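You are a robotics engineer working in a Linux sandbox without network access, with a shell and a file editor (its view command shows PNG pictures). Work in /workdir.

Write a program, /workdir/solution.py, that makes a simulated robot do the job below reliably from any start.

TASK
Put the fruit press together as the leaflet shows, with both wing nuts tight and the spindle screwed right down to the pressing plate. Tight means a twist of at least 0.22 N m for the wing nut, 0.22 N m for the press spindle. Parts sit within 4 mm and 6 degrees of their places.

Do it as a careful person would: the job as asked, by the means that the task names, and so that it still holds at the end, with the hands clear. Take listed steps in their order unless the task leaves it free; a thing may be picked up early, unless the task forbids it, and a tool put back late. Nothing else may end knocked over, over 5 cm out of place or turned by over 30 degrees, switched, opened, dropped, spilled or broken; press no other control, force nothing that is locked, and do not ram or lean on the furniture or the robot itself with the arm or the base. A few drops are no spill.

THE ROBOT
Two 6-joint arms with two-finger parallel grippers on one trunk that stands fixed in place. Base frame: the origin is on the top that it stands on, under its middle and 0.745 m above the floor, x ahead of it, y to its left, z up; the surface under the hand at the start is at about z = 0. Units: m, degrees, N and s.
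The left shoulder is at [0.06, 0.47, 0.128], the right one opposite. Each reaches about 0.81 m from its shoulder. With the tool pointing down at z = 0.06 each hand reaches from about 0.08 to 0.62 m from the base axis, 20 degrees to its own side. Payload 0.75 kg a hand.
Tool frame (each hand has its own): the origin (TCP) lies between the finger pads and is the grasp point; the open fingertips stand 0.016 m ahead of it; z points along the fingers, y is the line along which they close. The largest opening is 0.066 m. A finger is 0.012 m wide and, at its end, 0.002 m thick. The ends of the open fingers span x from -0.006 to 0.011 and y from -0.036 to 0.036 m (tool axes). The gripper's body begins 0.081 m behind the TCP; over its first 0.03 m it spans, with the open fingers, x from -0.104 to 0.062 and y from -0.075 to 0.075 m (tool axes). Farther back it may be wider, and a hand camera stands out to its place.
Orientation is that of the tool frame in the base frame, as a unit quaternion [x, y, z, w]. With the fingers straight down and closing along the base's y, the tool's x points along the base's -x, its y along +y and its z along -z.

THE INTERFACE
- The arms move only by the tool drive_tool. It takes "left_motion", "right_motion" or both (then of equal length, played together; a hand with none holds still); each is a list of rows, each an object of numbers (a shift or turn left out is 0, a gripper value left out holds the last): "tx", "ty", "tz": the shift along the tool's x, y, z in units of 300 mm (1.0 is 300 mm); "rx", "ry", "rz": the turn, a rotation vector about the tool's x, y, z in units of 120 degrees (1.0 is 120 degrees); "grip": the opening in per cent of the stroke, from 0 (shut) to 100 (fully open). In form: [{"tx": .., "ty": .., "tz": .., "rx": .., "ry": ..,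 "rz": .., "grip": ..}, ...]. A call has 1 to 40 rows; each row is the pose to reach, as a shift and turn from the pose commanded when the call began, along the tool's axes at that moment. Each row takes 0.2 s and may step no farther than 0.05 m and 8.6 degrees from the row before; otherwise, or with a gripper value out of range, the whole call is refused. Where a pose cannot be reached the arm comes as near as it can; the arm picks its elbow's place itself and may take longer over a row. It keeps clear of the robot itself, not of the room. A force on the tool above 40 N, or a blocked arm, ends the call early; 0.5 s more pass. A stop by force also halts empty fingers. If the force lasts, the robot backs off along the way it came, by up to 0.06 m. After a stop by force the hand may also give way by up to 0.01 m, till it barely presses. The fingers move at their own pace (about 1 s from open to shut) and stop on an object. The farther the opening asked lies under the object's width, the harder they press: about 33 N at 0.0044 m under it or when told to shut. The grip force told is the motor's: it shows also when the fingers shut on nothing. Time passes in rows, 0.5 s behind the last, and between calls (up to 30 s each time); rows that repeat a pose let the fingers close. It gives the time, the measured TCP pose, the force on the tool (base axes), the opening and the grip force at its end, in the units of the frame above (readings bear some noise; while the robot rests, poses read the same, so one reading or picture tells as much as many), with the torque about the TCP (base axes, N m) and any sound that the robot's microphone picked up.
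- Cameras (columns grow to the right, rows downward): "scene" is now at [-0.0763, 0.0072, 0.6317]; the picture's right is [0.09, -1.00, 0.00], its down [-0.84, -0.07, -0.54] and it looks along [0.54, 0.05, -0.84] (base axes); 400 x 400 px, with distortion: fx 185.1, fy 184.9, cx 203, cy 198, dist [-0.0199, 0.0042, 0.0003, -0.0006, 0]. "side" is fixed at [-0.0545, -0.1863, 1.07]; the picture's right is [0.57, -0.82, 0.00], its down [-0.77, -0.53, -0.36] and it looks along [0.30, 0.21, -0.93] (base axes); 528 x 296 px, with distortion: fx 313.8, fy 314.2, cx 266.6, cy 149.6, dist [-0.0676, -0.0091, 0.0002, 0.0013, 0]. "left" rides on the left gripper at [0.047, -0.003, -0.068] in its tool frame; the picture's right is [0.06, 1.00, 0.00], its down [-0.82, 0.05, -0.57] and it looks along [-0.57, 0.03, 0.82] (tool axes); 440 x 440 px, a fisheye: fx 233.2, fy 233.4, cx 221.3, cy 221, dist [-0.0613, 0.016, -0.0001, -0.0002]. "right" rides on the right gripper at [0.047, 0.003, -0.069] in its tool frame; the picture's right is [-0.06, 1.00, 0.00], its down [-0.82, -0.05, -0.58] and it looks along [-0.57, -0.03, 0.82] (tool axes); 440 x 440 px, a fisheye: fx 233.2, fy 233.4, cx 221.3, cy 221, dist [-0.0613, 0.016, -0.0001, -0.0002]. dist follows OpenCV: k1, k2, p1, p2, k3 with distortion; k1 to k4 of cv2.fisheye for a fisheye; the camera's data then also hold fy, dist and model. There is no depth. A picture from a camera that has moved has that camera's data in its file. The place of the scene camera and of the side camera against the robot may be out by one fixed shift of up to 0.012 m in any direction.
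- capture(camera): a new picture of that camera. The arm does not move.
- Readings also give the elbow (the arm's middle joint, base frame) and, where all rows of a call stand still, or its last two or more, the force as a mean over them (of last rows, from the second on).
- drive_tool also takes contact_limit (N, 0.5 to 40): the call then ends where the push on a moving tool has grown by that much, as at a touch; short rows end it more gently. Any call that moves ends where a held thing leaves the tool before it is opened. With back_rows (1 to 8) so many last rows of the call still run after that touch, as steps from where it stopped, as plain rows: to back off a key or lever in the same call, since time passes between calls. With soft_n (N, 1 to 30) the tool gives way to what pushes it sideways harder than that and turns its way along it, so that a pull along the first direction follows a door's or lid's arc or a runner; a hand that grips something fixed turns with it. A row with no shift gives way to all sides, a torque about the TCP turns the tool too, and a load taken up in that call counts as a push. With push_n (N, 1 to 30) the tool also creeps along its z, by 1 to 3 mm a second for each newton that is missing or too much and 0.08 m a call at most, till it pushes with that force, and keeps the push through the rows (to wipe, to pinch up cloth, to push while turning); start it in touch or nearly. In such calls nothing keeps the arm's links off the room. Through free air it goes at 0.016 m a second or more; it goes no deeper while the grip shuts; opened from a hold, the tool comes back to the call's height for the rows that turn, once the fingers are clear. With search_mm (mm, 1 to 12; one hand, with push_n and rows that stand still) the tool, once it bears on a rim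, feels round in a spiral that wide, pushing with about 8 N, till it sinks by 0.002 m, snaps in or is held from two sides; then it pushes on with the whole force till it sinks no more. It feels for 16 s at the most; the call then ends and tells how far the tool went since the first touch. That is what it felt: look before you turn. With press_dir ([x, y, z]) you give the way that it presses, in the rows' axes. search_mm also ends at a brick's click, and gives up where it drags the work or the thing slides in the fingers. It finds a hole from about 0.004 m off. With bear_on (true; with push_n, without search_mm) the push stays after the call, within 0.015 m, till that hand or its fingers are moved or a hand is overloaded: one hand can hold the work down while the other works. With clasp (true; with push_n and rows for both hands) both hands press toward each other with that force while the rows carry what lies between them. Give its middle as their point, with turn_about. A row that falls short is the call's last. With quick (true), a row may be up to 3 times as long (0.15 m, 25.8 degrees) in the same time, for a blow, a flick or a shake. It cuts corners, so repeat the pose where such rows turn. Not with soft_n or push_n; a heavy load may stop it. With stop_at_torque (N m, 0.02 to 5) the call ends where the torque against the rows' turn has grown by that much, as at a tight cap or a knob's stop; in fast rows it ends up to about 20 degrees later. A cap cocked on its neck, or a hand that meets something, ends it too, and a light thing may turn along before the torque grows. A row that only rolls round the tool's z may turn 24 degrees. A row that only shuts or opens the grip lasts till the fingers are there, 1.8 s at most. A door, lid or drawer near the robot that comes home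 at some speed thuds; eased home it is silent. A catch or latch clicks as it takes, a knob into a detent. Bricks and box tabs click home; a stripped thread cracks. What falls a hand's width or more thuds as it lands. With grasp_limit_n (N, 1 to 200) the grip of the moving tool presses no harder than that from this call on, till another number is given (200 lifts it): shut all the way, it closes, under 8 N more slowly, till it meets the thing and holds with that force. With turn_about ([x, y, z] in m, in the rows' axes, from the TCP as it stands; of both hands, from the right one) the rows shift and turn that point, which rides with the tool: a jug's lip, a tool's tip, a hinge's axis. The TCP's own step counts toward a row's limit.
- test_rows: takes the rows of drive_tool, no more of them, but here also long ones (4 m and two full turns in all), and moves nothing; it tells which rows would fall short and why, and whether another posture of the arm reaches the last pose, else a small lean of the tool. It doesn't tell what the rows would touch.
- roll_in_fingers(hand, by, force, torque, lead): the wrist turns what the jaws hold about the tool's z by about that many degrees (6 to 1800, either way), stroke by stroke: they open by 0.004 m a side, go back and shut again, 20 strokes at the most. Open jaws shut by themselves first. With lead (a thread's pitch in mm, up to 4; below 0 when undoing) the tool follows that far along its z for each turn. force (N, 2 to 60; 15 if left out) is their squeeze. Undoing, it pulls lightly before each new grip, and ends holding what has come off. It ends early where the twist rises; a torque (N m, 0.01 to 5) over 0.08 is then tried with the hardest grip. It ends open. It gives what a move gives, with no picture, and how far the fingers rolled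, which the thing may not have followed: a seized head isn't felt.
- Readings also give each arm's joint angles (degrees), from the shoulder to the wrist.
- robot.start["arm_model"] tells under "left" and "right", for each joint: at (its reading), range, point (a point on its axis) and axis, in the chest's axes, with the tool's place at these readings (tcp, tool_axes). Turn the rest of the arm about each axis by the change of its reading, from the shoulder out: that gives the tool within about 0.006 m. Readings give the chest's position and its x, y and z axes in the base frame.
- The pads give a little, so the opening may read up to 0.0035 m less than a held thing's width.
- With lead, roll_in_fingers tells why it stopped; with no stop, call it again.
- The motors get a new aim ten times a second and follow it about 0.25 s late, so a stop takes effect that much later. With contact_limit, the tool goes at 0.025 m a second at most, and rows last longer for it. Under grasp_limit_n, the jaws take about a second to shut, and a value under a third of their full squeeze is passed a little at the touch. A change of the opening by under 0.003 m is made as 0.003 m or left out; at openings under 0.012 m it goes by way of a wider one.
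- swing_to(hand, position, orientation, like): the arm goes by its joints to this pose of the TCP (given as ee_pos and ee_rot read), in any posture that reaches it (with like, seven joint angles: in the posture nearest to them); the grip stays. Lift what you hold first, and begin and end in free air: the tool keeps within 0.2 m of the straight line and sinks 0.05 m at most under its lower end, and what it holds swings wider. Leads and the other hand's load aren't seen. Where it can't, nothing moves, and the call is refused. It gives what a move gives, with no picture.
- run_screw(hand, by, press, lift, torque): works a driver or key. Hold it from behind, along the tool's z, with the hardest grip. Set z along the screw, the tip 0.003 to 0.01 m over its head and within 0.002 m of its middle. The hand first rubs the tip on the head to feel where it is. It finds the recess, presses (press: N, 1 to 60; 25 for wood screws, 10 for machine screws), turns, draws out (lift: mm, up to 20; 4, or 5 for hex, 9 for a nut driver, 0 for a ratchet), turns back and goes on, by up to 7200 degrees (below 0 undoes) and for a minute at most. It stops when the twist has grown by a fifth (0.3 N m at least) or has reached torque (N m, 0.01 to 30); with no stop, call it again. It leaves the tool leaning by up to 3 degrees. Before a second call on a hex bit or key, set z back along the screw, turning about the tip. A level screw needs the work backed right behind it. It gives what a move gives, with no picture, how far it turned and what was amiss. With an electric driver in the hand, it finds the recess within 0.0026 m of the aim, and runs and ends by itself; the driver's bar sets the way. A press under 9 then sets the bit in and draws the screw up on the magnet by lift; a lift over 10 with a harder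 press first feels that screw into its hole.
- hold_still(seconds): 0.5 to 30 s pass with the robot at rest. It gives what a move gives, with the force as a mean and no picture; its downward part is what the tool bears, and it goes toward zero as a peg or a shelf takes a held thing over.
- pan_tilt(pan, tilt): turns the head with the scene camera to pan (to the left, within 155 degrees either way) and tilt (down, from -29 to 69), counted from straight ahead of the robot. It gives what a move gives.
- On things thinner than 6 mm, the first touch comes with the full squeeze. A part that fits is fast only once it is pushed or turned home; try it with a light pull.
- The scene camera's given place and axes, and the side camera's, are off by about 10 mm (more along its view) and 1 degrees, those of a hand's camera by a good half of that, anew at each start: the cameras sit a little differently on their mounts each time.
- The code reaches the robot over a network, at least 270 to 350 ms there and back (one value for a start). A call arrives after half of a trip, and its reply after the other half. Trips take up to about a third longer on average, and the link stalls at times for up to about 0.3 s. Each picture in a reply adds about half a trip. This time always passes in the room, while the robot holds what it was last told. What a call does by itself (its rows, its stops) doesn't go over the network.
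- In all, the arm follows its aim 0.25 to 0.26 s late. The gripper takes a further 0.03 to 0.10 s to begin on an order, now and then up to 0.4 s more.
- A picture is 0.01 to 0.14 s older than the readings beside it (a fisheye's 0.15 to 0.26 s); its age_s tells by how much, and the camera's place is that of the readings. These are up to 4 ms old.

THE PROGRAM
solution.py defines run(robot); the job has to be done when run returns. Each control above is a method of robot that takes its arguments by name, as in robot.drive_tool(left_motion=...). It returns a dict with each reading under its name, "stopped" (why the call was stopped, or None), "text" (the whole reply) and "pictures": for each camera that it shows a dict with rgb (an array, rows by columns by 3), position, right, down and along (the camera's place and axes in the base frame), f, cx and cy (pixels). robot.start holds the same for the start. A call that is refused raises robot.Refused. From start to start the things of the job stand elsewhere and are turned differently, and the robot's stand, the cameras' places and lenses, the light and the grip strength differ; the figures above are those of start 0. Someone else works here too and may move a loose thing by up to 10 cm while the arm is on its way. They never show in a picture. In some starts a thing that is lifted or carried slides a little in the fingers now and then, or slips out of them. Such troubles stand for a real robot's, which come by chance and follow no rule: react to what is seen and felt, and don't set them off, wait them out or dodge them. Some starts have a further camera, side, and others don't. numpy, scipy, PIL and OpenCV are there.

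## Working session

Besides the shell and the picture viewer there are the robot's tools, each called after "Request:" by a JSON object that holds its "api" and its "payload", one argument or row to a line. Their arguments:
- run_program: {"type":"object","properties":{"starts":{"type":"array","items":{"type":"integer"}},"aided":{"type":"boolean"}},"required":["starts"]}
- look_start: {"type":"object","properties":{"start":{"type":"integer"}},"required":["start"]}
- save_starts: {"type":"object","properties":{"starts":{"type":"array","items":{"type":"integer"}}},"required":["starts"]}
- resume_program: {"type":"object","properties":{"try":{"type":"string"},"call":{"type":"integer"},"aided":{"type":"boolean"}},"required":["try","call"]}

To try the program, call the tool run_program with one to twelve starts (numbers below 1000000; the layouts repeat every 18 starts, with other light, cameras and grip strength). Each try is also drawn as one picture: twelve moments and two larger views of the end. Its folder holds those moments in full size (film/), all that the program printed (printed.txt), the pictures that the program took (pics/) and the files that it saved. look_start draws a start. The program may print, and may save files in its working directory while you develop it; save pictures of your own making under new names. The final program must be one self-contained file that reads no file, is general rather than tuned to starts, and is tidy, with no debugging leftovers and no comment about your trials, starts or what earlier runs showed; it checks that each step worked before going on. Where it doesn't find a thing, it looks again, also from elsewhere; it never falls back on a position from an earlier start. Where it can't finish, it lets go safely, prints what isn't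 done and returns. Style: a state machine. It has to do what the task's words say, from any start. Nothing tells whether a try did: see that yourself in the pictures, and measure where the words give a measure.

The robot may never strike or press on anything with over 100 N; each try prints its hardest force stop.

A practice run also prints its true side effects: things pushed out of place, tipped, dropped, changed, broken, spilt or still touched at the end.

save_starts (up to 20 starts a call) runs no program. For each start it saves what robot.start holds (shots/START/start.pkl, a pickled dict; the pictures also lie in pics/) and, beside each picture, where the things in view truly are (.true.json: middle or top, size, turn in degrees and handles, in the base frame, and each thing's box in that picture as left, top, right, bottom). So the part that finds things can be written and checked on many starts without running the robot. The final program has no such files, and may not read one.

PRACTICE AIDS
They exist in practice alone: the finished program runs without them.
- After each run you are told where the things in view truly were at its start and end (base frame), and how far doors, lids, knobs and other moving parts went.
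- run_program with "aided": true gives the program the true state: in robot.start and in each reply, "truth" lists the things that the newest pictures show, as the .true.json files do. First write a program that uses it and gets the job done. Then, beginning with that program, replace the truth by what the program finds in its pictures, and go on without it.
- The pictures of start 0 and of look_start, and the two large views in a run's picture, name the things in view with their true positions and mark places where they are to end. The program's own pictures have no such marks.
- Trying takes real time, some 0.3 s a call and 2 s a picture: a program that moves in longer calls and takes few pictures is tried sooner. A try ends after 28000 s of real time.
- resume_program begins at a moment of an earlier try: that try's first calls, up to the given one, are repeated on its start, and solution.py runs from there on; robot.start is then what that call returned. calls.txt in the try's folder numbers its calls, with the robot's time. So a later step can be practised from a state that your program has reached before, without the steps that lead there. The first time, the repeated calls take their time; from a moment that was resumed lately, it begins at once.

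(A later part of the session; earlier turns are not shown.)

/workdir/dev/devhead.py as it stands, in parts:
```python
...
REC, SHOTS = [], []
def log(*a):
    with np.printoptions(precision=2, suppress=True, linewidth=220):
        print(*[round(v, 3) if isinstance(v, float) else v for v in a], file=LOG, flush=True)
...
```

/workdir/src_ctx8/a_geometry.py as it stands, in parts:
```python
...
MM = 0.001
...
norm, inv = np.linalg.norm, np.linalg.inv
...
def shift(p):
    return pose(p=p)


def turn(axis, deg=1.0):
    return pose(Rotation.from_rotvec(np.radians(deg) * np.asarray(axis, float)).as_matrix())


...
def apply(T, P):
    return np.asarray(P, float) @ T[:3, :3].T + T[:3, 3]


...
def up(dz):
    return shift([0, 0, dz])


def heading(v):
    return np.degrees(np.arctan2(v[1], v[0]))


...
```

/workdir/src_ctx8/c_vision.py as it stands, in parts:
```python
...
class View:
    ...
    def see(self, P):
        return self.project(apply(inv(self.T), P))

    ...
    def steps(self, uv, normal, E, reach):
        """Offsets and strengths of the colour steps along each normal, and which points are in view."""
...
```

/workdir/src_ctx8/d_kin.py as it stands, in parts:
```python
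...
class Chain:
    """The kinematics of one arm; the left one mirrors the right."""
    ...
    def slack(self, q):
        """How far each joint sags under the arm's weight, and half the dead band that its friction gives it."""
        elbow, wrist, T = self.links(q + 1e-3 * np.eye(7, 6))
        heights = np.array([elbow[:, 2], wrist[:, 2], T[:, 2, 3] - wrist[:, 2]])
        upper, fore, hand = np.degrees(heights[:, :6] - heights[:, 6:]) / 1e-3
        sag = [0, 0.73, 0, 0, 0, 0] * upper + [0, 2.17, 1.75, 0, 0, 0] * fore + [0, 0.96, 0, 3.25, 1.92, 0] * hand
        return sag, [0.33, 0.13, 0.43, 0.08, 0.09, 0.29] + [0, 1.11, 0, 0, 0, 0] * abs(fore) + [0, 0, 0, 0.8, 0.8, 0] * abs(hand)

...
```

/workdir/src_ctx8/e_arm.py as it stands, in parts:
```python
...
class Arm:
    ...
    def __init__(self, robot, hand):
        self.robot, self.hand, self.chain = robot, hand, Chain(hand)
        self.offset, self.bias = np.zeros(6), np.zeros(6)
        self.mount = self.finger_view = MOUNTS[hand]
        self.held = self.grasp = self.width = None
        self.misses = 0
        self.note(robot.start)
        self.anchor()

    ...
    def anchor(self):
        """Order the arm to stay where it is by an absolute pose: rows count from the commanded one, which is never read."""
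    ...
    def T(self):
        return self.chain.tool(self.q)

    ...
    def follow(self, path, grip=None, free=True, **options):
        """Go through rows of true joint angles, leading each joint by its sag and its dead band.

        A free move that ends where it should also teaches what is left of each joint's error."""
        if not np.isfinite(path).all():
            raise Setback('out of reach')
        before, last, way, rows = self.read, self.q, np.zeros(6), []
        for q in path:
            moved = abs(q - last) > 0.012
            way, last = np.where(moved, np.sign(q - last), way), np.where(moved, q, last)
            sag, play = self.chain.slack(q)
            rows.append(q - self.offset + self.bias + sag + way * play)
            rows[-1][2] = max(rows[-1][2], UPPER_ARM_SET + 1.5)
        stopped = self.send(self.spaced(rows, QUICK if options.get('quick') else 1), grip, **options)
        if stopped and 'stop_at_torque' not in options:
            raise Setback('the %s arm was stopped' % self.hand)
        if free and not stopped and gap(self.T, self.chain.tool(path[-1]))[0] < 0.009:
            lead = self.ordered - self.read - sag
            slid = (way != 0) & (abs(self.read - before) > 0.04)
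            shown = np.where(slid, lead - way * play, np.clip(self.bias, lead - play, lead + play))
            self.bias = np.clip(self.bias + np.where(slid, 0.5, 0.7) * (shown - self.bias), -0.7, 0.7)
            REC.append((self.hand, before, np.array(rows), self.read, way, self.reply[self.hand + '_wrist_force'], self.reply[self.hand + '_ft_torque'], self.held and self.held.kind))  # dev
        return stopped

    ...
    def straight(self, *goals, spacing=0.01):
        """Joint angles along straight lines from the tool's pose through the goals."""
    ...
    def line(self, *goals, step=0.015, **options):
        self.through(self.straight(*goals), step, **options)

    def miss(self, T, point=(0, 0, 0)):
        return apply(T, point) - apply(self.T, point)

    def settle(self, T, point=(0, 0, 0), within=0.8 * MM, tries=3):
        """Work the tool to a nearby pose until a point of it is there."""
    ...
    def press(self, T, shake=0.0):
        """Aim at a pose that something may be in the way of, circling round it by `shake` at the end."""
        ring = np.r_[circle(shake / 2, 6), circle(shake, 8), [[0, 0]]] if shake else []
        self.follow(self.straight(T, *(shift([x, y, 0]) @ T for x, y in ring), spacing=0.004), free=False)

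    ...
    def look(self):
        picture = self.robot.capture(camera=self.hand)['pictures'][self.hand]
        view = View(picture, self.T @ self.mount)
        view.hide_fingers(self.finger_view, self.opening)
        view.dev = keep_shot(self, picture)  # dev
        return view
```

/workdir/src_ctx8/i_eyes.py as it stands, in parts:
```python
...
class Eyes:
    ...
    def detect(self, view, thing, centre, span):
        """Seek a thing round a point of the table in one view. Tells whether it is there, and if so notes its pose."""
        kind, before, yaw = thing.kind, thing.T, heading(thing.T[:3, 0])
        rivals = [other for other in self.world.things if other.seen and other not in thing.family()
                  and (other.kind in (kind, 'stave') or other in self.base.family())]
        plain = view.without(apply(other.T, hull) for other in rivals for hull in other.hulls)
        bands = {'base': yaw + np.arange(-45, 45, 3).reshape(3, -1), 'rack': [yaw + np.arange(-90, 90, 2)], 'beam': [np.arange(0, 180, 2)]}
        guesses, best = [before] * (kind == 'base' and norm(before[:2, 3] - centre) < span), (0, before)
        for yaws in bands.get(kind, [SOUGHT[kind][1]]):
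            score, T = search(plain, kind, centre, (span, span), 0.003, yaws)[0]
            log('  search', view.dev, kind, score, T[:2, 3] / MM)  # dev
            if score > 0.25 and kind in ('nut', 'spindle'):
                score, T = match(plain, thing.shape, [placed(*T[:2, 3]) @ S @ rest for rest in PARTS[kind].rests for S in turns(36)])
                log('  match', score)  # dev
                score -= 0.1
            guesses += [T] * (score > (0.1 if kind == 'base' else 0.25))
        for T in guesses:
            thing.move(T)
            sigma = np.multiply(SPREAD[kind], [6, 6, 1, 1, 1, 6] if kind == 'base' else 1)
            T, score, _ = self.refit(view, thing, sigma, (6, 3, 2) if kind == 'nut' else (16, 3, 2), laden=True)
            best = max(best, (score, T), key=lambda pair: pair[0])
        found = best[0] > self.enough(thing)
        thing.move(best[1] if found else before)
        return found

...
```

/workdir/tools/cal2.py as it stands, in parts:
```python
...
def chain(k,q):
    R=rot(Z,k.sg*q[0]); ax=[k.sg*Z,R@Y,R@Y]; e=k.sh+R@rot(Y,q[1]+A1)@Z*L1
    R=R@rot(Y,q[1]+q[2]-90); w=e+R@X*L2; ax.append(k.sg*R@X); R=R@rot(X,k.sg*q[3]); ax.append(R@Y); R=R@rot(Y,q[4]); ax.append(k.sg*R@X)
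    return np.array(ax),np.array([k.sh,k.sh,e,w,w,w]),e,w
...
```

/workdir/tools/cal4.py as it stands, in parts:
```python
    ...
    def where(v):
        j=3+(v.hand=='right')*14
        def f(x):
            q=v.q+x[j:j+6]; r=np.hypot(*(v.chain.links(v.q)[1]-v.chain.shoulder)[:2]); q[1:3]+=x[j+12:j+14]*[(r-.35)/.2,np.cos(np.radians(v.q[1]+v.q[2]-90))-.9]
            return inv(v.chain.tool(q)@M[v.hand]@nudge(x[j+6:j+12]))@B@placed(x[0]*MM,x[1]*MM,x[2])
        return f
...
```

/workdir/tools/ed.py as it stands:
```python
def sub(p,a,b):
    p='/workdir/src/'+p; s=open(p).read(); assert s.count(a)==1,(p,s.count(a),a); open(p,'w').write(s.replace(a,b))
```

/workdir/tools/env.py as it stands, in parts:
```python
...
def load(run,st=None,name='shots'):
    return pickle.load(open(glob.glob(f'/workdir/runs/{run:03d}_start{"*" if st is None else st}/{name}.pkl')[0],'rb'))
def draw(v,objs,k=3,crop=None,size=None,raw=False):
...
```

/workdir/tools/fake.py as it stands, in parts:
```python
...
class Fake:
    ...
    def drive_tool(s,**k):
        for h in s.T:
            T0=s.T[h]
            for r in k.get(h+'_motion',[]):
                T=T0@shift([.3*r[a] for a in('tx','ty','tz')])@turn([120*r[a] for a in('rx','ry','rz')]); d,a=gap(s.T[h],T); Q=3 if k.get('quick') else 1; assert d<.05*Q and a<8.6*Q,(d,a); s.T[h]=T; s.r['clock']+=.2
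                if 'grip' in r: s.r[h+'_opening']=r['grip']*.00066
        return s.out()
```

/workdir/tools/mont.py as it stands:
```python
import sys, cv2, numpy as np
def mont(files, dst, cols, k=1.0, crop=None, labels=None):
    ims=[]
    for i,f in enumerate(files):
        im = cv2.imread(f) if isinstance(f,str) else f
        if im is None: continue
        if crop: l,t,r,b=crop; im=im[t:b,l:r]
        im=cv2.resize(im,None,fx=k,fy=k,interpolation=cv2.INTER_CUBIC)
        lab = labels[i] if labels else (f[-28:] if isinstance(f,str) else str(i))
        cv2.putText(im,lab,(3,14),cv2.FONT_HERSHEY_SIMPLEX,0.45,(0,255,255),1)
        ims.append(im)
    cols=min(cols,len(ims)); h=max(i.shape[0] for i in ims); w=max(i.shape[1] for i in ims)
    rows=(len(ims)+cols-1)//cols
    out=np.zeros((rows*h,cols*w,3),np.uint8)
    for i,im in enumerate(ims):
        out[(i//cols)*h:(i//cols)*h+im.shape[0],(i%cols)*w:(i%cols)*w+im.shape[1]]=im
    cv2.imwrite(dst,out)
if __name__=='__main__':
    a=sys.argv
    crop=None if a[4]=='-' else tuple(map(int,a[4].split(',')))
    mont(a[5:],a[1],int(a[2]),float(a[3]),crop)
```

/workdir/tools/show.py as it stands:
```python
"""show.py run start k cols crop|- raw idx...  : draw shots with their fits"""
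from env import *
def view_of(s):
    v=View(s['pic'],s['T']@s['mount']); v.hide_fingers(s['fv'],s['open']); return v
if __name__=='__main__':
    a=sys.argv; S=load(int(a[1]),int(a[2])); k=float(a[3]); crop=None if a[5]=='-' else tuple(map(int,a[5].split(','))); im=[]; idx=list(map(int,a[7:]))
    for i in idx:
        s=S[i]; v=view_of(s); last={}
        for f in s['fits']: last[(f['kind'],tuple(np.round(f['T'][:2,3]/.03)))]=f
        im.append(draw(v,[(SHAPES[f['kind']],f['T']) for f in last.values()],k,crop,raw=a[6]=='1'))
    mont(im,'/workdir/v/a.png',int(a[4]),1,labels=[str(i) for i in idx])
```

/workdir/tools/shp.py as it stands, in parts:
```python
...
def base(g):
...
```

```bash
cd /workdir; df -h . | tail -1; cat > tools/play1.py <<'E'
from env import *
ALL=[]
for st in (36,37,39,41,42,45,47):
    R=load(17,st,'rec')
    for hand in ('left','right'):
        ch=Chain(hand); D=[]
        for h,before,rows,read,way,F,M,held in R:
            if h!=hand: continue
            sag,play=ch.slack(read); lead=rows[-1]-read-sag; moved=read-before
            D.append(np.r_[lead,way,play,moved,np.ptp(rows,axis=0),len(rows)])
        D=np.array(D); out=[]
        for j in range(6):
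            lead,way,play,moved=D[:,j],D[:,6+j],D[:,12+j],D[:,18+j]
            m=(way!=0)&(abs(moved)>.04); X_=np.c_[np.ones(m.sum()),(way*play)[m]]; c=np.linalg.lstsq(X_,lead[m],rcond=None)[0]
            out.append('%5.2f %4.2f %4.2f'%(c[0],c[1],(lead[m]-X_@c).std()))
        print(st,hand[0],len(D),' | '.join(out)); ALL.append(D)
D=np.concatenate(ALL)
for j in range(6):
    lead,way,play,moved=D[:,j],D[:,6+j],D[:,12+j],D[:,18+j]; out=[]
    for lo,hi in ((0,.04),(.04,.15),(.15,.3),(.3,.6),(.6,2),(2,8),(8,200)):
        m=(way!=0)&(abs(moved)>=lo)&(abs(moved)<hi); r=(lead*way-play)[m]
        out.append('%4d %5.2f %4.2f'%(m.sum(),r.mean(),r.std()))
    print('j%d'%(j+1),' | '.join(out))
E
cd tools; python play1.py
```

```text
/dev/vda        252G  7.0G   75G   9% /
36 l 161  0.01 1.02 0.13 | -0.04 0.96 0.15 |  0.04 0.96 0.20 |  0.05 1.01 0.15 | -0.03 1.18 0.18 |  0.05 1.23 0.18
36 r 167 -0.05 1.01 0.13 |  0.03 1.03 0.16 | -0.03 1.15 0.25 |  0.05 0.74 0.15 | -0.04 1.02 0.20 | -0.01 1.13 0.20
37 l 111 -0.01 0.95 0.16 | -0.02 1.07 0.20 |  0.01 1.03 0.26 |  0.04 0.84 0.13 | -0.08 0.88 0.19 |  0.03 1.22 0.20
37 r 112  0.02 0.77 0.18 |  0.07 1.07 0.25 | -0.08 1.11 0.46 |  0.03 0.85 0.12 | -0.08 1.26 0.33 |  0.08 0.81 0.24
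39 l 86  0.04 0.82 0.15 |  0.05 1.08 0.18 | -0.06 1.11 0.26 |  0.02 1.05 0.14 | -0.02 0.91 0.24 |  0.03 1.21 0.21
39 r 77 -0.00 0.67 0.17 |  0.02 0.97 0.22 | -0.11 1.03 0.38 |  0.03 0.59 0.14 |  0.04 0.79 0.25 |  0.00 0.88 0.22
41 l 180  0.02 0.68 0.15 | -0.07 1.01 0.29 |  0.01 0.87 0.42 | -0.05 0.78 0.15 | -0.08 0.76 0.30 |  0.09 0.72 0.22
41 r 192 -0.04 0.89 0.12 |  0.00 1.11 0.18 | -0.11 1.05 0.28 |  0.01 0.77 0.15 |  0.07 0.74 0.22 |  0.06 1.03 0.21
42 l 157  0.02 0.77 0.16 |  0.02 0.97 0.23 |  0.01 0.71 0.46 |  0.06 0.65 0.16 | -0.12 0.36 0.31 |  0.05 0.94 0.25
42 r 235 -0.02 0.73 0.12 |  0.01 0.94 0.22 |  0.08 1.11 0.34 | -0.00 0.72 0.14 | -0.05 1.10 0.22 | -0.03 0.97 0.21
45 l 92  0.05 0.92 0.09 |  0.11 1.10 0.19 | -0.20 0.94 0.32 | -0.01 1.00 0.14 |  0.03 0.74 0.25 |  0.06 1.08 0.15
45 r 74  0.00 0.73 0.09 |  0.04 1.02 0.11 | -0.09 0.94 0.19 |  0.04 0.86 0.12 |  0.01 0.58 0.18 |  0.06 0.96 0.20
47 l 108  0.05 0.65 0.12 |  0.10 1.19 0.24 | -0.16 1.38 0.47 | -0.03 1.14 0.16 | -0.01 1.37 0.33 |  0.05 0.82 0.19
47 r 44  0.04 0.92 0.13 |  0.05 0.99 0.16 | -0.09 1.11 0.30 |  0.06 0.66 0.15 | -0.02 0.81 0.22 |  0.04 0.77 0.20
j1  132  0.02 0.10 |  181 -0.02 0.10 |  242 -0.06 0.11 |  214 -0.08 0.11 |  270 -0.08 0.15 |  246 -0.11 0.15 |  351 -0.02 0.19
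j2  164  0.06 0.18 |  157  0.03 0.15 |  158  0.01 0.18 |  202 -0.02 0.20 |  221 -0.01 0.20 |  438  0.04 0.22 |  399  0.01 0.26
j3   70  0.09 0.26 |  103  0.11 0.25 |   89  0.05 0.27 |  165 -0.07 0.25 |  334 -0.10 0.31 |  368 -0.02 0.25 |  652  0.06 0.46
j4  144  0.06 0.13 |  250  0.02 0.13 |  326 -0.02 0.14 |  272 -0.06 0.15 |  284 -0.04 0.16 |  149 -0.05 0.17 |  274  0.02 0.15
j5   57  0.11 0.16 |   99  0.10 0.20 |  125  0.03 0.23 |  179 -0.06 0.20 |  259 -0.07 0.29 |  456 -0.01 0.23 |  604  0.02 0.29
j6   97  0.05 0.12 |  137  0.05 0.17 |  186 -0.01 0.17 |  265 -0.06 0.19 |  308 -0.06 0.22 |  215 -0.03 0.25 |  550  0.07 0.22
```

```bash
cd /workdir
python - <<'E'
import sys; sys.path.insert(0,'tools')
from ed import sub
sub('src/e_arm.py',"self.offset, self.bias = np.zeros(6), np.zeros(6)","self.offset, self.bias, self.drag = np.zeros((3, 6))")
sub('src/e_arm.py',"""            sag, play = self.chain.slack(q)
            rows.append""","""            sag, play = self.chain.slack(q)
            play = play + self.drag
            rows.append""")
sub('src/e_arm.py',"""            self.bias = np.clip(self.bias + np.where(slid, 0.5, 0.7) * (shown - self.bias), -0.7, 0.7)
""","""            self.drag = np.clip(self.drag + 0.08 * slid * way * (shown - self.bias), -0.15, 0.15)
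            self.bias = np.clip(self.bias + np.where(slid, 0.5, 0.7) * (shown - self.bias), -0.7, 0.7)
""")
sub('src/i_eyes.py',"guesses, best = [before] * (kind == 'base' and norm(before[:2, 3] - centre) < span), (0, before)","guesses, best = [before] if kind == 'base' and norm(before[:2, 3] - centre) < span else [], (0, before)")
E
grep -n "\] \* (" src/*.py | cut -c1-170
cat > dev/x5.py <<'E'
START = int(os.getcwd().split('start')[-1]) if 'start' in os.getcwd() else int(os.environ.get('START', 0))
GROPE = [(0, 0)] * 14
TR = []
class Exp(Job):
    trial = count = 0
    def choose(self):
        if self.calibrated and self.steps[11].done:
            pickle.dump(TR, open('tr.pkl', 'wb')); return self.finish
        return super().choose()
    def lower(self, arm, goal, rim):
        rng = np.random.default_rng(START * 1000 + self.count); self.count += 1; self.trial += 1
        last = self.trial > 4
        R = turn(Z, heading(arm.T[:3, 1])); off = np.r_[0, 1.0, 0] + rng.normal(size=3) * [0.9, 1.3, 0] * (0.3 if last else 1)
        foot = inv(arm.grasp)[:3, 3]; T0 = goal @ arm.grasp; T = shift(apply(R, off * MM)) @ T0
        rec = dict(step=self.step.name, hand=arm.hand, off=off, goal=goal, grasp=arm.grasp, base=self.base.T, ev=[], drag=arm.drag, shot0=len(SHOTS) - 1); TR.append(rec)
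        def note(tag, pic=False):
            p = R[:3, :3].T @ -arm.miss(T0, foot) / MM; F = R[:3, :3].T @ arm.reply[arm.hand + '_wrist_force']
            k = arm.look().dev if pic else None
            rec['ev'].append((tag, p, F, k, arm.T)); log('  EV', tag, p, F, k); return p[2] < 12.9
        arm.line(up(rim + 0.004) @ T); arm.settle(up(rim + 0.004) @ T, foot); note('hover', True)
        arm.press(up(0.0105) @ T); ok = note('first')
        if not ok:
            note('contact', True)
            how = rec['how'] = self.count % 5 if not last else 1
            if how == 0:
                arm.press(up(0.003) @ T); ok = note('hard')
            if how in (1, 2):
                for r in (0.002, 0.004):
                    arm.press(up(0.0105 if how == 1 else 0.0128) @ T, r)
                    if how == 2: arm.press(up(0.0105) @ T)
                    ok = note('ring%d_%d' % (how, r / MM))
                    if ok: break
            if how == 3:
                try:
                    arm.note(self.robot.drive_tool(**{arm.hand + '_motion': [{}] * 3}, push_n=4, search_mm=4, press_dir=(arm.command[:3, :3].T @ -Z).tolist()))
                    log('  SEARCH', arm.reply['stopped'], [l for l in arm.reply['text'].splitlines() if ':' not in l[:24]][:3])
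                except self.robot.Refused as e: log('  refused', e)
                ok = note('search'); arm.anchor()
            if how == 4:
                for k, (a, b) in enumerate([(0, 1.6), (0, -1.6), (1.4, 0), (-1.4, 0), (0, 3), (0, -3)]):
                    U = shift(apply(R, [a * MM, b * MM, 0])) @ T
                    arm.follow(arm.straight(up(0.021) @ U, up(0.0195) @ U, up(0.0105) @ U, spacing=0.004), free=False)
                    ok = note('peck%d' % k)
                    if ok: break
        if ok and (last or rng.random() < 0.5):
            arm.press(up(-0.003) @ T); note('down', True)
            if last and -arm.miss(T, foot)[2] < 0.004:
                self.trial = 0; return True
        return False
def run(robot): Exp(robot).run()
E
python tools/build.py x5; cat tools/dryx.py | head -30
```

```text
src/a_geometry.py:174:        E['P'] = E['A'] + E['t'] * (E['B'] - E['A'])
src/c_vision.py:86:            return P[..., :2] * (t / r)[..., None] * self.focal + self.centre
src/i_eyes.py:81:        guesses, best = [before] * (kind == 'base' and norm(before[:2, 3] - centre) < span), (0, before)
src/i_eyes.py:89:            guesses += [T] * (score > (0.1 if kind == 'base' else 0.25))
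src/j_hands.py:55:        for edge, aim in [(rim, rim - 0.006)] * (rim > 0.009) + [(0 if rim > 0.009 else rim, -0.003)]:
1877 lines
import sys,os
src=open('/workdir/tools/dry.py').read()
head,tail=src.split("for st in sys.argv[2-1:]:") if False else src.split("for st in sys.argv[1:]:")
exec(head)
os.chdir('/tmp'); os.environ['START']=sys.argv[2]
exec(open('/workdir/dev/'+sys.argv[1]+'.py').read())
st=int(sys.argv[2])%18; rng=np.random.default_rng(st); LOG=open('/workdir/v/dryx.txt','w'); r=Fake(st); r.n=0; run(r); print(r.n,r.r['clock'])Traceback (most recent call last):
  File "<stdin>", line 3, in <module>
  File "/workdir/tools/ed.py", line 2, in sub
    p='/workdir/src/'+p; s=open(p).read(); assert s.count(a)==1,(p,s.count(a),a); open(p,'w').write(s.replace(a,b))
                           ~~~~^^^
FileNotFoundError: [Errno 2] No such file or directory: '/workdir/src/src/e_arm.py'
```

```bash
cd /workdir; python - <<'E'
import sys; sys.path.insert(0,'tools')
from ed import sub
sub('e_arm.py',"self.offset, self.bias = np.zeros(6), np.zeros(6)","self.offset, self.bias, self.drag = np.zeros((3, 6))")
sub('e_arm.py',"""            sag, play = self.chain.slack(q)
            rows.append""","""            sag, play = self.chain.slack(q)
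            play = play + self.drag
            rows.append""")
sub('e_arm.py',"""            self.bias = np.clip(self.bias + np.where(slid, 0.5, 0.7) * (shown - self.bias), -0.7, 0.7)
""","""            self.drag = np.clip(self.drag + 0.08 * slid * way * (shown - self.bias), -0.15, 0.15)
            self.bias = np.clip(self.bias + np.where(slid, 0.5, 0.7) * (shown - self.bias), -0.7, 0.7)
""")
sub('i_eyes.py',"guesses, best = [before] * (kind == 'base' and norm(before[:2, 3] - centre) < span), (0, before)","guesses, best = [before] if kind == 'base' and norm(before[:2, 3] - centre) < span else [], (0, before)")
sub('i_eyes.py',"guesses += [T] * (score > (0.1 if kind == 'base' else 0.25))","guesses += [T] if score > (0.1 if kind == 'base' else 0.25) else []")
E
python tools/build.py x5; cat tools/dry.py; timeout 500 python tools/dryx.py x5 39 2>&1 | tail -5; grep -c EV v/dryx.txt
```

```text
1879 lines
"""dry.py starts... : whole job against an ideal robot with perfect sight; shows plans and coding errors."""
exec(open('/workdir/tools/fake.py').read())
import io,json
def calibrate(s,b): return level(b),1
def fit(v,sh,T,*a,**k): return T,.7,100
def fit_mount(p,m,o): return m,1
def gauge(v,b): return b.T,.7
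_s=search
def search(v,kind,c,span,step,yaws=(0,),*a,**k): return _s(v,kind,c,span,step,yaws,*a,**k) if not v.fisheye else [(.9,placed(*c,yaws[len(yaws)//2]))]
Chain.slack=lambda s,q:(np.zeros(6),np.zeros(6))
class V:
    fisheye=True; dev=0
    def __init__(s,T): s.T=T
Arm.look=lambda s:V(s.T@s.mount)
def keep_fit(*a,**k): pass
def detect(s,view,thing,centre,span):
    if thing.kind in('nut','spindle') and not getattr(thing,'put',0):
        thing.put=1
        for _ in range(999):
            xy=rng.uniform([.4,-.35],[.55,.03]) if thing.kind=='nut' else s.world.all('block')[0].T[:2,3]+rng.uniform(-.11,.11,2) if s.world.all('block') else rng.uniform([.4,-.4],[.55,-.3])
            T=placed(*xy,rng.uniform(0,360))@PARTS[thing.kind].rests[0]
            if s.world.distance(apply(T,thing.skin()),.1,[thing]).min()>(.03 if thing.kind=='nut' else .001) and xy[0]<.57: break
        thing.T=T
    return True
Eyes.detect=detect
_take,_screw,_grip,_swivel,_tighten=Hands.take,Hands.screw,Arm.grip,Arm.swivel,Hands.tighten
G={}
def take(s,t,h): G['w']=h.width-.001; _take(s,t,h)
def screw(s,t): G['w']=PARTS[t.kind].thread.grip.width; G['t']=t; _screw(s,t)
def grip(s,o): _grip(s,o or G['w'])
def swivel(s,*a,**k): _swivel(s,*a,**k); t=G['t']; return t.T[2,3]-PARTS[t.kind].thread.end*MM<.001
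def press(s,T,shake=0): s.follow(s.straight(T),free=False)
Hands.take,Hands.screw,Arm.grip,Arm.swivel,Hands.tighten=take,screw,grip,swivel,lambda *a:_tighten(*a) or True
def checkpoint(*a): pass
def verify(s,t,arm=None): t.seen=True; return t.T
Hands.verify=verify
for st in sys.argv[1:]:
    rng=np.random.default_rng(int(st)); LOG=open(f'/workdir/v/dry{st}.txt','w')
    r=Fake(int(st)); t=time.time(); run(r); print(st,'calls',r.n,'clock %.0f'%r.r['clock'],'cpu %.0f'%(time.time()-t),flush=True)
431 515.1999999999802
152
```

Request:
{"api": "run_program", "payload": {
  "starts": [37,39,45,47,42],
  "aided": true
}}

```text
start 37: the program ran to its end; ended at 1377 s after 888 calls; force stops 0; side effects: none; picture: runs/018_start37/film.png
truly, at the start (base frame, m): press stave middle [0.298, 0.454, 0.06], turned -97.0 degrees; press stave middle [0.293, 0.415, 0.06], turned -97.0 degrees; press stave middle [0.288, 0.375, 0.06], turned -97.0 degrees; press stave middle [0.282, 0.335, 0.06], turned -97.0 degrees; press stave middle [0.277, 0.296, 0.06], turned -97.0 degrees; press stave middle [0.272, 0.256, 0.06], turned -97.0 degrees; press stave middle [0.142, -0.149, 0.06], turned -68.0 degrees; press stave middle [0.157, -0.187, 0.06], turned -68.0 degrees; press stave middle [0.172, -0.224, 0.06], turned -68.0 degrees; press stave middle [0.187, -0.261, 0.06], turned -68.0 degrees; press stave middle [0.202, -0.298, 0.06], turned -68.0 degrees; press stave middle [0.217, -0.335, 0.06], turned -68.0 degrees; press hoop middle [0.438, 0.276, 0.007], turned -101.0 degrees; pressing plate middle [0.481, 0.441, 0.056], turned -12.0 degrees; press beam middle [0.3, -0.256, 0.006], turned -82.0 degrees; wing nut middle [0.411, -0.155, 0.009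], turned 154.0 degrees
truly, at the end (base frame, m): press stave middle [0.381, 0.05, 0.074], turned 90.0 degrees; press stave middle [0.373, 0.08, 0.074], turned 120.0 degrees; press stave middle [0.351, 0.102, 0.074], turned 150.0 degrees; press stave middle [0.32, 0.111, 0.074], turned -180.0 degrees; press stave middle [0.29, 0.102, 0.074], turned -150.0 degrees; press stave middle [0.268, 0.08, 0.074], turned -120.0 degrees; press stave middle [0.372, 0.02, 0.074], turned -120.0 degrees; press stave middle [0.35, -0.003, 0.074], turned -150.0 degrees; press stave middle [0.32, -0.01, 0.074], turned 180.0 degrees; press stave middle [0.29, -0.002, 0.074], turned -30.0 degrees; press stave middle [0.267, 0.02, 0.074], turned -60.0 degrees; press stave middle [0.259, 0.05, 0.074], turned -90.0 degrees; press hoop middle [0.438, 0.276, 0.007], turned -101.0 degrees; pressing plate middle [0.481, 0.441, 0.056], turned -12.0 degrees; press beam middle [0.3, -0.256, 0.006], turned -82.0 degrees; wing nut middle [0.411, -0.155, 0.009], turned 154.0 degrees

start 39: the program ran to its end; ended at 1532 s after 957 calls; force stops 0; side effects: none; picture: runs/018_start39/film.png
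truly, at the start (base frame, m): press stave middle [0.283, 0.412, 0.06], turned -111.0 degrees; press stave middle [0.268, 0.375, 0.06], turned -111.0 degrees; press stave middle [0.254, 0.337, 0.06], turned -111.0 degrees; press stave middle [0.239, 0.3, 0.06], turned -111.0 degrees; press stave middle [0.225, 0.263, 0.06], turned -111.0 degrees; press stave middle [0.21, 0.225, 0.06], turned -111.0 degrees; press stave middle [0.212, -0.143, 0.06], turned -106.0 degrees; press stave middle [0.201, -0.182, 0.06], turned -106.0 degrees; press stave middle [0.19, -0.22, 0.06], turned -106.0 degrees; press stave middle [0.179, -0.259, 0.06], turned -106.0 degrees; press stave middle [0.168, -0.297, 0.06], turned -106.0 degrees; press stave middle [0.157, -0.335, 0.06], turned -106.0 degrees; press hoop middle [0.437, 0.285, 0.007], turned -82.0 degrees; pressing plate middle [0.51, 0.445, 0.056], turned 104.0 degrees; press beam middle [0.325, -0.351, 0.006], turned 89.0 degrees; wing nut middle [0.547, 0.045, 0.009], turned 54.0 degrees
truly, at the end (base frame, m): press stave middle [0.381, 0.05, 0.074], turned 90.0 degrees; press stave middle [0.372, 0.08, 0.074], turned 120.0 degrees; press stave middle [0.35, 0.102, 0.074], turned 150.0 degrees; press stave middle [0.32, 0.111, 0.074], turned 180.0 degrees; press stave middle [0.29, 0.102, 0.074], turned -150.0 degrees; press stave middle [0.268, 0.081, 0.074], turned -120.0 degrees; press stave middle [0.32, -0.011, 0.074], turned 0.0 degrees; press stave middle [0.35, -0.002, 0.074], turned -150.0 degrees; press stave middle [0.29, -0.002, 0.074], turned -30.0 degrees; press stave middle [0.259, 0.05, 0.074], turned -90.0 degrees; press stave middle [0.268, 0.019, 0.074], turned 120.0 degrees; press stave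 middle [0.372, 0.02, 0.074], turned -120.0 degrees; press hoop middle [0.437, 0.285, 0.007], turned -82.0 degrees; pressing plate middle [0.51, 0.445, 0.056], turned 104.0 degrees; press beam middle [0.325, -0.351, 0.006], turned 89.0 degrees; wing nut middle [0.547, 0.045, 0.009], turned 54.0 degrees

start 45: the program ran to its end; ended at 1419 s after 893 calls; force stops 0; side effects: none; picture: runs/018_start45/film.png
truly, at the start (base frame, m): press stave middle [0.135, 0.328, 0.06], turned -88.0 degrees; press stave middle [0.136, 0.288, 0.06], turned -88.0 degrees; press stave middle [0.137, 0.249, 0.06], turned -88.0 degrees; press stave middle [0.139, 0.209, 0.06], turned -88.0 degrees; press stave middle [0.14, 0.169, 0.06], turned -88.0 degrees; press stave middle [0.141, 0.129, 0.06], turned -88.0 degrees; press stave middle [0.253, -0.269, 0.06], turned -86.0 degrees; press stave middle [0.256, -0.309, 0.06], turned -86.0 degrees; press stave middle [0.259, -0.349, 0.06], turned -86.0 degrees; press stave middle [0.262, -0.388, 0.06], turned -86.0 degrees; press stave middle [0.265, -0.428, 0.06], turned -86.0 degrees; press stave middle [0.268, -0.468, 0.06], turned -86.0 degrees; press hoop middle [0.395, 0.183, 0.007], turned -73.0 degrees; pressing plate middle [0.311, 0.357, 0.056], turned -28.0 degrees; press beam middle [0.346, -0.441, 0.006], turned -86.0 degrees; wing nut middle [0.507, -0.04, 0.009], turned 82.0 degrees
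truly, at the end (base frame, m): press stave middle [0.29, 0.003, 0.074], turned -150.0 degrees; press stave middle [0.268, -0.02, 0.074], turned 60.0 degrees; press stave middle [0.373, -0.02, 0.074], turned -60.0 degrees; press stave middle [0.38, -0.05, 0.074], turned -90.0 degrees; press stave middle [0.35, 0.002, 0.074], turned -30.0 degrees; press stave middle [0.321, 0.01, 0.074], turned 180.0 degrees; press stave middle [0.372, -0.08, 0.074], turned -120.0 degrees; press stave middle [0.35, -0.103, 0.074], turned 31.0 degrees; press stave middle [0.32, -0.11, 0.074], turned 0.0 degrees; press stave middle [0.29, -0.102, 0.074], turned -30.0 degrees; press stave middle [0.268, -0.08, 0.074], turned -60.0 degrees; press stave middle [0.26, -0.05, 0.074], turned -91.0 degrees; press hoop middle [0.395, 0.183, 0.007], turned -73.0 degrees; pressing plate middle [0.311, 0.357, 0.056], turned -28.0 degrees; press beam middle [0.346, -0.441, 0.006], turned -86.0 degrees; wing nut middle [0.507, -0.04, 0.009], turned 82.0 degrees

start 47: the program ran to its end; ended at 1472 s after 880 calls; force stops 0; side effects: none; picture: runs/018_start47/film.png
truly, at the start (base frame, m): press stave middle [0.198, 0.32, 0.06], turned -100.0 degrees; press stave middle [0.191, 0.28, 0.06], turned -100.0 degrees; press stave middle [0.184, 0.241, 0.06], turned -100.0 degrees; press stave middle [0.176, 0.202, 0.06], turned -100.0 degrees; press stave middle [0.169, 0.162, 0.06], turned -100.0 degrees; press stave middle [0.162, 0.123, 0.06], turned -100.0 degrees; press stave middle [0.191, -0.22, 0.06], turned -63.0 degrees; press stave middle [0.209, -0.256, 0.06], turned -63.0 degrees; press stave middle [0.227, -0.292, 0.06], turned -63.0 degrees; press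 stave middle [0.245, -0.327, 0.06], turned -63.0 degrees; press stave middle [0.264, -0.363, 0.06], turned -63.0 degrees; press stave middle [0.282, -0.399, 0.06], turned -63.0 degrees; press hoop middle [0.437, 0.202, 0.007], turned 146.0 degrees; pressing plate middle [0.486, 0.371, 0.056], turned 177.0 degrees; press beam middle [0.36, -0.325, 0.006], turned -90.0 degrees; wing nut middle [0.458, -0.225, 0.009], turned -105.0 degrees
truly, at the end (base frame, m): press stave middle [0.372, -0.02, 0.074], turned 120.0 degrees; press stave middle [0.35, 0.002, 0.074], turned 150.0 degrees; press stave middle [0.32, 0.011, 0.074], turned 180.0 degrees; press stave middle [0.29, 0.002, 0.074], turned 29.0 degrees; press stave middle [0.268, -0.02, 0.074], turned -121.0 degrees; press stave middle [0.381, -0.05, 0.074], turned -90.0 degrees; press stave middle [0.373, -0.08, 0.074], turned -120.0 degrees; press stave middle [0.35, -0.102, 0.074], turned 30.0 degrees; press stave middle [0.32, -0.111, 0.074], turned -1.0 degrees; press stave middle [0.29, -0.102, 0.074], turned -30.0 degrees; press stave middle [0.268, -0.08, 0.074], turned -60.0 degrees; press stave middle [0.259, -0.05, 0.074], turned -90.0 degrees; press hoop middle [0.437, 0.202, 0.007], turned 146.0 degrees; pressing plate middle [0.486, 0.371, 0.056], turned 177.0 degrees; press beam middle [0.36, -0.325, 0.006], turned -90.0 degrees; wing nut middle [0.458, -0.225, 0.009], turned -105.0 degrees

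start 42: the program ran to its end; ended at 1550 s after 965 calls; force stops 0; side effects: none; picture: runs/018_start42/film.png
truly, at the start (base frame, m): press stave middle [0.175, 0.335, 0.06], turned -63.0 degrees; press stave middle [0.194, 0.299, 0.06], turned -63.0 degrees; press stave middle [0.212, 0.263, 0.06], turned -63.0 degrees; press stave middle [0.23, 0.228, 0.06], turned -63.0 degrees; press stave middle [0.248, 0.192, 0.06], turned -63.0 degrees; press stave middle [0.266, 0.156, 0.06], turned -63.0 degrees; press stave middle [0.253, -0.231, 0.06], turned -80.0 degrees; press stave middle [0.26, -0.27, 0.06], turned -80.0 degrees; press stave middle [0.267, -0.31, 0.06], turned -80.0 degrees; press stave middle [0.274, -0.349, 0.06], turned -80.0 degrees; press stave middle [0.281, -0.389, 0.06], turned -80.0 degrees; press stave middle [0.288, -0.428, 0.06], turned -80.0 degrees; press hoop middle [0.474, 0.175, 0.007], turned -93.0 degrees; pressing plate middle [0.398, 0.353, 0.056], turned -119.0 degrees; press beam middle [0.368, -0.32, 0.006], turned -93.0 degrees; wing nut middle [0.487, -0.096, 0.009], turned 6.0 degrees
truly, at the end (base frame, m): press stave middle [0.267, -0.02, 0.074], turned -119.0 degrees; press stave middle [0.372, -0.017, 0.074], turned -59.0 degrees; press stave middle [0.349, 0.005, 0.074], turned -29.0 degrees; press stave middle [0.381, -0.047, 0.074], turned -89.0 degrees; press stave middle [0.318, 0.012, 0.074], turned 1.0 degrees; press stave middle [0.288, 0.003, 0.074], turned 31.0 degrees; press stave middle [0.373, -0.077, 0.074], turned -119.0 degrees; press stave middle [0.352, -0.1, 0.074], turned 31.0 degrees; press stave middle [0.322, -0.109, 0.074], turned 1.0 degrees; press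 stave middle [0.291, -0.102, 0.074], turned -28.0 degrees; press stave middle [0.269, -0.08, 0.074], turned -58.0 degrees; press stave middle [0.26, -0.05, 0.074], turned -89.0 degrees; press hoop middle [0.474, 0.175, 0.007], turned -93.0 degrees; pressing plate middle [0.398, 0.353, 0.056], turned -119.0 degrees; press beam middle [0.368, -0.32, 0.006], turned -93.0 degrees; wing nut middle [0.487, -0.096, 0.009], turned 6.0 degrees
```

```bash
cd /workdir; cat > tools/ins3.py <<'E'
from env import *
TR=[]
for st in (37,39,45,47,42):
    T=load(18,st,'tr')
    for r in T: r['st']=st; r['e']={e[0]:e for e in r['ev']}
    TR+=T
if __name__=='__main__':
    print(len(TR))
    H=np.array([r['e']['hover'][1] for r in TR]); O=np.array([r['off'] for r in TR]); F=np.array([r['e']['first'][1] for r in TR]); ok=F[:,2]<12.9
    print('hover err sd',(H-O).std(0),'first ok',ok.mean())
    for col,name in((0,'along'),(1,'across')):
        for lo in np.arange(-3,4.6,.5):
            m=(H[:,col]>=lo)&(H[:,col]<lo+.5)&(abs(H[:,0])<.8 if col else abs(H[:,1]-1)<1)
            if m.sum()>1: print(lo,m.sum(),ok[m].mean().round(2),end=' | ')
        print(name)
    for how in range(5):
        R=[r for r in TR if r.get('how')==how]; last=[[e for e in r['ev'] if e[0]!='down'][-1] for r in R]
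        from collections import Counter
        print(how,len(R),Counter((e[0],bool(e[1][2]<12.9)) for e in last))
    D=np.array([r['e']['down'][1] for r in TR if 'down' in r['e']]); print('down',len(D),(D[:,2]>3).sum(),D[D[:,2]<3].mean(0),D[D[:,2]<3].std(0))
    for st in (37,39,45,47,42):
        for hand in('left','right'):
            m=np.array([r['st']==st and r['hand']==hand for r in TR]); D=np.array([r['e']['down'][1] for r,k in zip(TR,m) if k and 'down' in r['e']]); D=D[D[:,2]<3]
            print(st,hand,m.sum(),ok[m].mean().round(2),'hover',(H-O)[m].std(0),'down',D.mean(0),D.std(0),'drag',[r['drag'] for r,k in zip(TR,m) if k][-1])
E
cd tools; python ins3.py; grep -h SETBACK ../runs/018*/log.txt; grep -h -A1 "SEARCH" ../runs/018_start39/log.txt | cut -c1-330 | head -6
```

```text
312
hover err sd [0.56 0.64 0.91] first ok 0.4326923076923077
-2.5 2 0.5 | -2.0 6 0.5 | -1.5 7 0.57 | -1.0 20 0.65 | -0.5 35 0.46 | 0.0 48 0.71 | 0.5 26 0.42 | 1.0 13 0.77 | 1.5 10 0.5 | 2.0 4 0.5 | along
-3.0 2 0.0 | -2.5 2 0.0 | -2.0 3 0.33 | -1.5 3 0.33 | -1.0 10 0.1 | -0.5 15 0.13 | 0.0 22 0.5 | 0.5 35 0.74 | 1.0 36 0.47 | 1.5 21 0.52 | 2.0 16 0.44 | 2.5 7 0.71 | 3.0 2 0.0 | 3.5 4 0.25 | 4.0 3 0.33 | 4.5 3 0.0 | across
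0 2 Counter({('hard', False): 1, ('hard', True): 1})
1 62 Counter({('ring1_2', True): 48, ('ring1_4', True): 7, ('ring1_4', False): 7})
2 38 Counter({('ring2_2', True): 21, ('ring2_4', True): 10, ('ring2_4', False): 7})
3 38 Counter({('search', True): 36, ('search', False): 2})
4 37 Counter({('peck5', False): 15, ('peck0', True): 14, ('peck2', True): 3, ('peck1', True): 3, ('peck3', True): 1, ('peck5', True): 1})
down 157 2 [-0.15  0.13 -0.92] [0.48 0.96 0.69]
37 left 30 0.4 hover [0.66 0.73 0.91] down [-0.26 -0.08 -1.06] [0.35 1.04 0.51] drag [-0.04  0.04  0.09 -0.05  0.05 -0.06]
37 right 30 0.5 hover [0.57 0.56 0.73] down [-0.05  0.01 -0.87] [0.5  1.06 0.77] drag [-0.15  0.14  0.07 -0.06  0.01 -0.08]
39 left 35 0.46 hover [0.72 0.58 0.85] down [-0.45  0.19 -0.95] [0.35 0.89 0.84] drag [-0.06 -0.06  0.03 -0.06 -0.03 -0.06]
39 right 30 0.47 hover [0.52 0.57 1.18] down [ 0.07  0.07 -0.92] [0.77 0.86 0.6 ] drag [-0.15 -0.04 -0.06 -0.08 -0.1  -0.06]
45 left 25 0.36 hover [0.37 0.69 1.01] down [-0.16  0.49 -0.99] [0.47 0.72 0.35] drag [-0.02  0.07 -0.01 -0.04 -0.01  0.05]
45 right 37 0.38 hover [0.41 0.7  1.05] down [ 0.08  0.36 -0.35] [0.38 0.64 0.76] drag [-0.14  0.06 -0.11 -0.09 -0.01 -0.05]
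47 left 25 0.32 hover [0.61 0.67 0.88] down [-0.4  -0.05 -1.45] [0.35 0.49 0.65] drag [-0.14  0.15  0.12 -0.03  0.11 -0.12]
47 right 35 0.4 hover [0.58 0.46 0.62] down [-0.25 -0.13 -0.97] [0.43 1.12 0.51] drag [-0.08  0.08  0.08 -0.05 -0.06  0.01]
42 left 35 0.51 hover [0.44 0.63 0.99] down [-0.2  -0.1  -1.01] [0.36 1.17 0.74] drag [-0.07  0.09  0.08 -0.07  0.07 -0.01]
42 right 30 0.5 hover [0.5  0.6  0.69] down [ 0.07  0.64 -0.96] [0.44 0.68 0.37] drag [-0.13  0.01  0.05 -0.08  0.11 -0.11]
SETBACK stave 8 place the stave has turned in the fingers
SETBACK stave 3 place the base is not where it was
SETBACK stave 3 place the stave has turned in the fingers
  SEARCH stopped in row 3 (left hand): it sank and bears again, or is held from two sides; the commanded pose is now the measured one ["left joints allow a turn about the tool's z of: [130.0, -220.0]", 'the left tool went since the first touch: [-0.0008, 0.0005, -0.0168]', 'stopped in row 3 (left hand): it sank and bears again, 
  EV search [ 0.75 -2.98 -2.19] [-2.   2.8 -0.6] None
--
  SEARCH None ["left joints allow a turn about the tool's z of: [200.0, -140.0]", 'the left tool went since the first touch: [-0.0014, -0.001, -0.0015]']
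  EV search [-1.22 -0.96 -3.46] [ 0.76 -6.27  4.  ] None
--
```

```bash
cd /workdir/tools; cat > ins4.py <<'E'
from ins3 import *
from show import view_of
im=[];lab=[]
for st in (39,45):
    S=load(18,st)
    R=[r for r in TR if r['st']==st and 'contact' in r['e'] and abs(r['e']['hover'][1][0])<.8 and abs(r['e']['hover'][1][1]-1)<1 and 'down' in r['e']][:4]
    for r in R:
        for tag in('contact','down'):
            e=r['e'][tag]; v=view_of(S[e[3]]); c=v.see(apply(r['goal'],[0,0,.0165]))
            k=7; a=draw(v,[],k,(c[0]-22,c[1]-28,c[0]+22,c[1]+16)); im.append(a); lab.append('%d %s %s'%(st,r['step'][6:],np.round(e[1],1)))
        print(st,r['step'],[(e[0],np.round(e[1],1).tolist(),round(e[2][2],1)) for e in r['ev'] if e[0]!='contact'])
mont(im,'/workdir/v/a.png',4,1,labels=lab)
E
python ins4.py
```

```text
39 stave 3 [('hover', [-0.3, 0.5, 22.1], np.float64(-2.5)), ('first', [-0.8, -1.1, 13.4], np.float64(6.5)), ('ring1_2', [-0.5, 0.2, 9.7], np.float64(-0.5)), ('down', [-0.7, -0.0, -1.9], np.float64(6.2))]
39 stave 5 [('hover', [-0.1, 1.3, 21.3], np.float64(1.1)), ('first', [-1.0, 0.7, 13.4], np.float64(8.3)), ('ring1_2', [-0.8, 0.1, 10.2], np.float64(-0.3)), ('down', [-0.7, -0.1, -2.1], np.float64(6.4))]
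39 stave 6 [('hover', [-0.4, 0.4, 21.0], np.float64(-3.5)), ('first', [-1.2, 1.4, 15.5], np.float64(8.5)), ('peck0', [-1.4, 1.4, 15.2], np.float64(6.8)), ('peck1', [-1.2, 0.5, 15.1], np.float64(11.2)), ('peck2', [-0.4, 0.5, 11.4], np.float64(1.8)), ('down', [-0.6, 0.5, -0.6], np.float64(6.7))]
39 stave 6 [('hover', [-0.2, 1.3, 20.9], np.float64(1.8)), ('first', [-0.7, 1.1, 14.6], np.float64(9.5)), ('ring1_2', [0.2, 0.8, 9.5], np.float64(-1.0)), ('down', [-0.4, 1.2, -0.8], np.float64(8.5))]
45 stave 2 [('hover', [-0.3, 1.2, 19.9], np.float64(1.0)), ('first', [0.9, 1.4, 14.5], np.float64(4.0)), ('ring1_2', [-0.3, 0.7, 9.9], np.float64(1.1)), ('down', [-0.1, 0.7, -1.1], np.float64(2.0))]
45 stave 3 [('hover', [-0.2, 0.7, 19.8], np.float64(1.2)), ('first', [-0.9, -0.8, 14.4], np.float64(8.1)), ('ring1_2', [-1.0, -0.2, 10.3], np.float64(0.9)), ('down', [-0.8, -0.1, -1.1], np.float64(6.8))]
45 stave 3 [('hover', [-0.8, 0.2, 22.1], np.float64(-0.7)), ('first', [-1.7, -1.5, 14.7], np.float64(10.4)), ('ring1_2', [-0.8, -0.2, 11.4], np.float64(0.6)), ('down', [-0.8, 0.3, -0.9], np.float64(5.8))]
45 stave 4 [('hover', [0.7, 1.4, 21.6], np.float64(1.8)), ('first', [1.3, -0.7, 14.6], np.float64(9.1)), ('ring2_2', [0.5, 0.5, 10.2], np.float64(2.4)), ('down', [0.9, 0.5, -0.6], np.float64(5.8))]
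```

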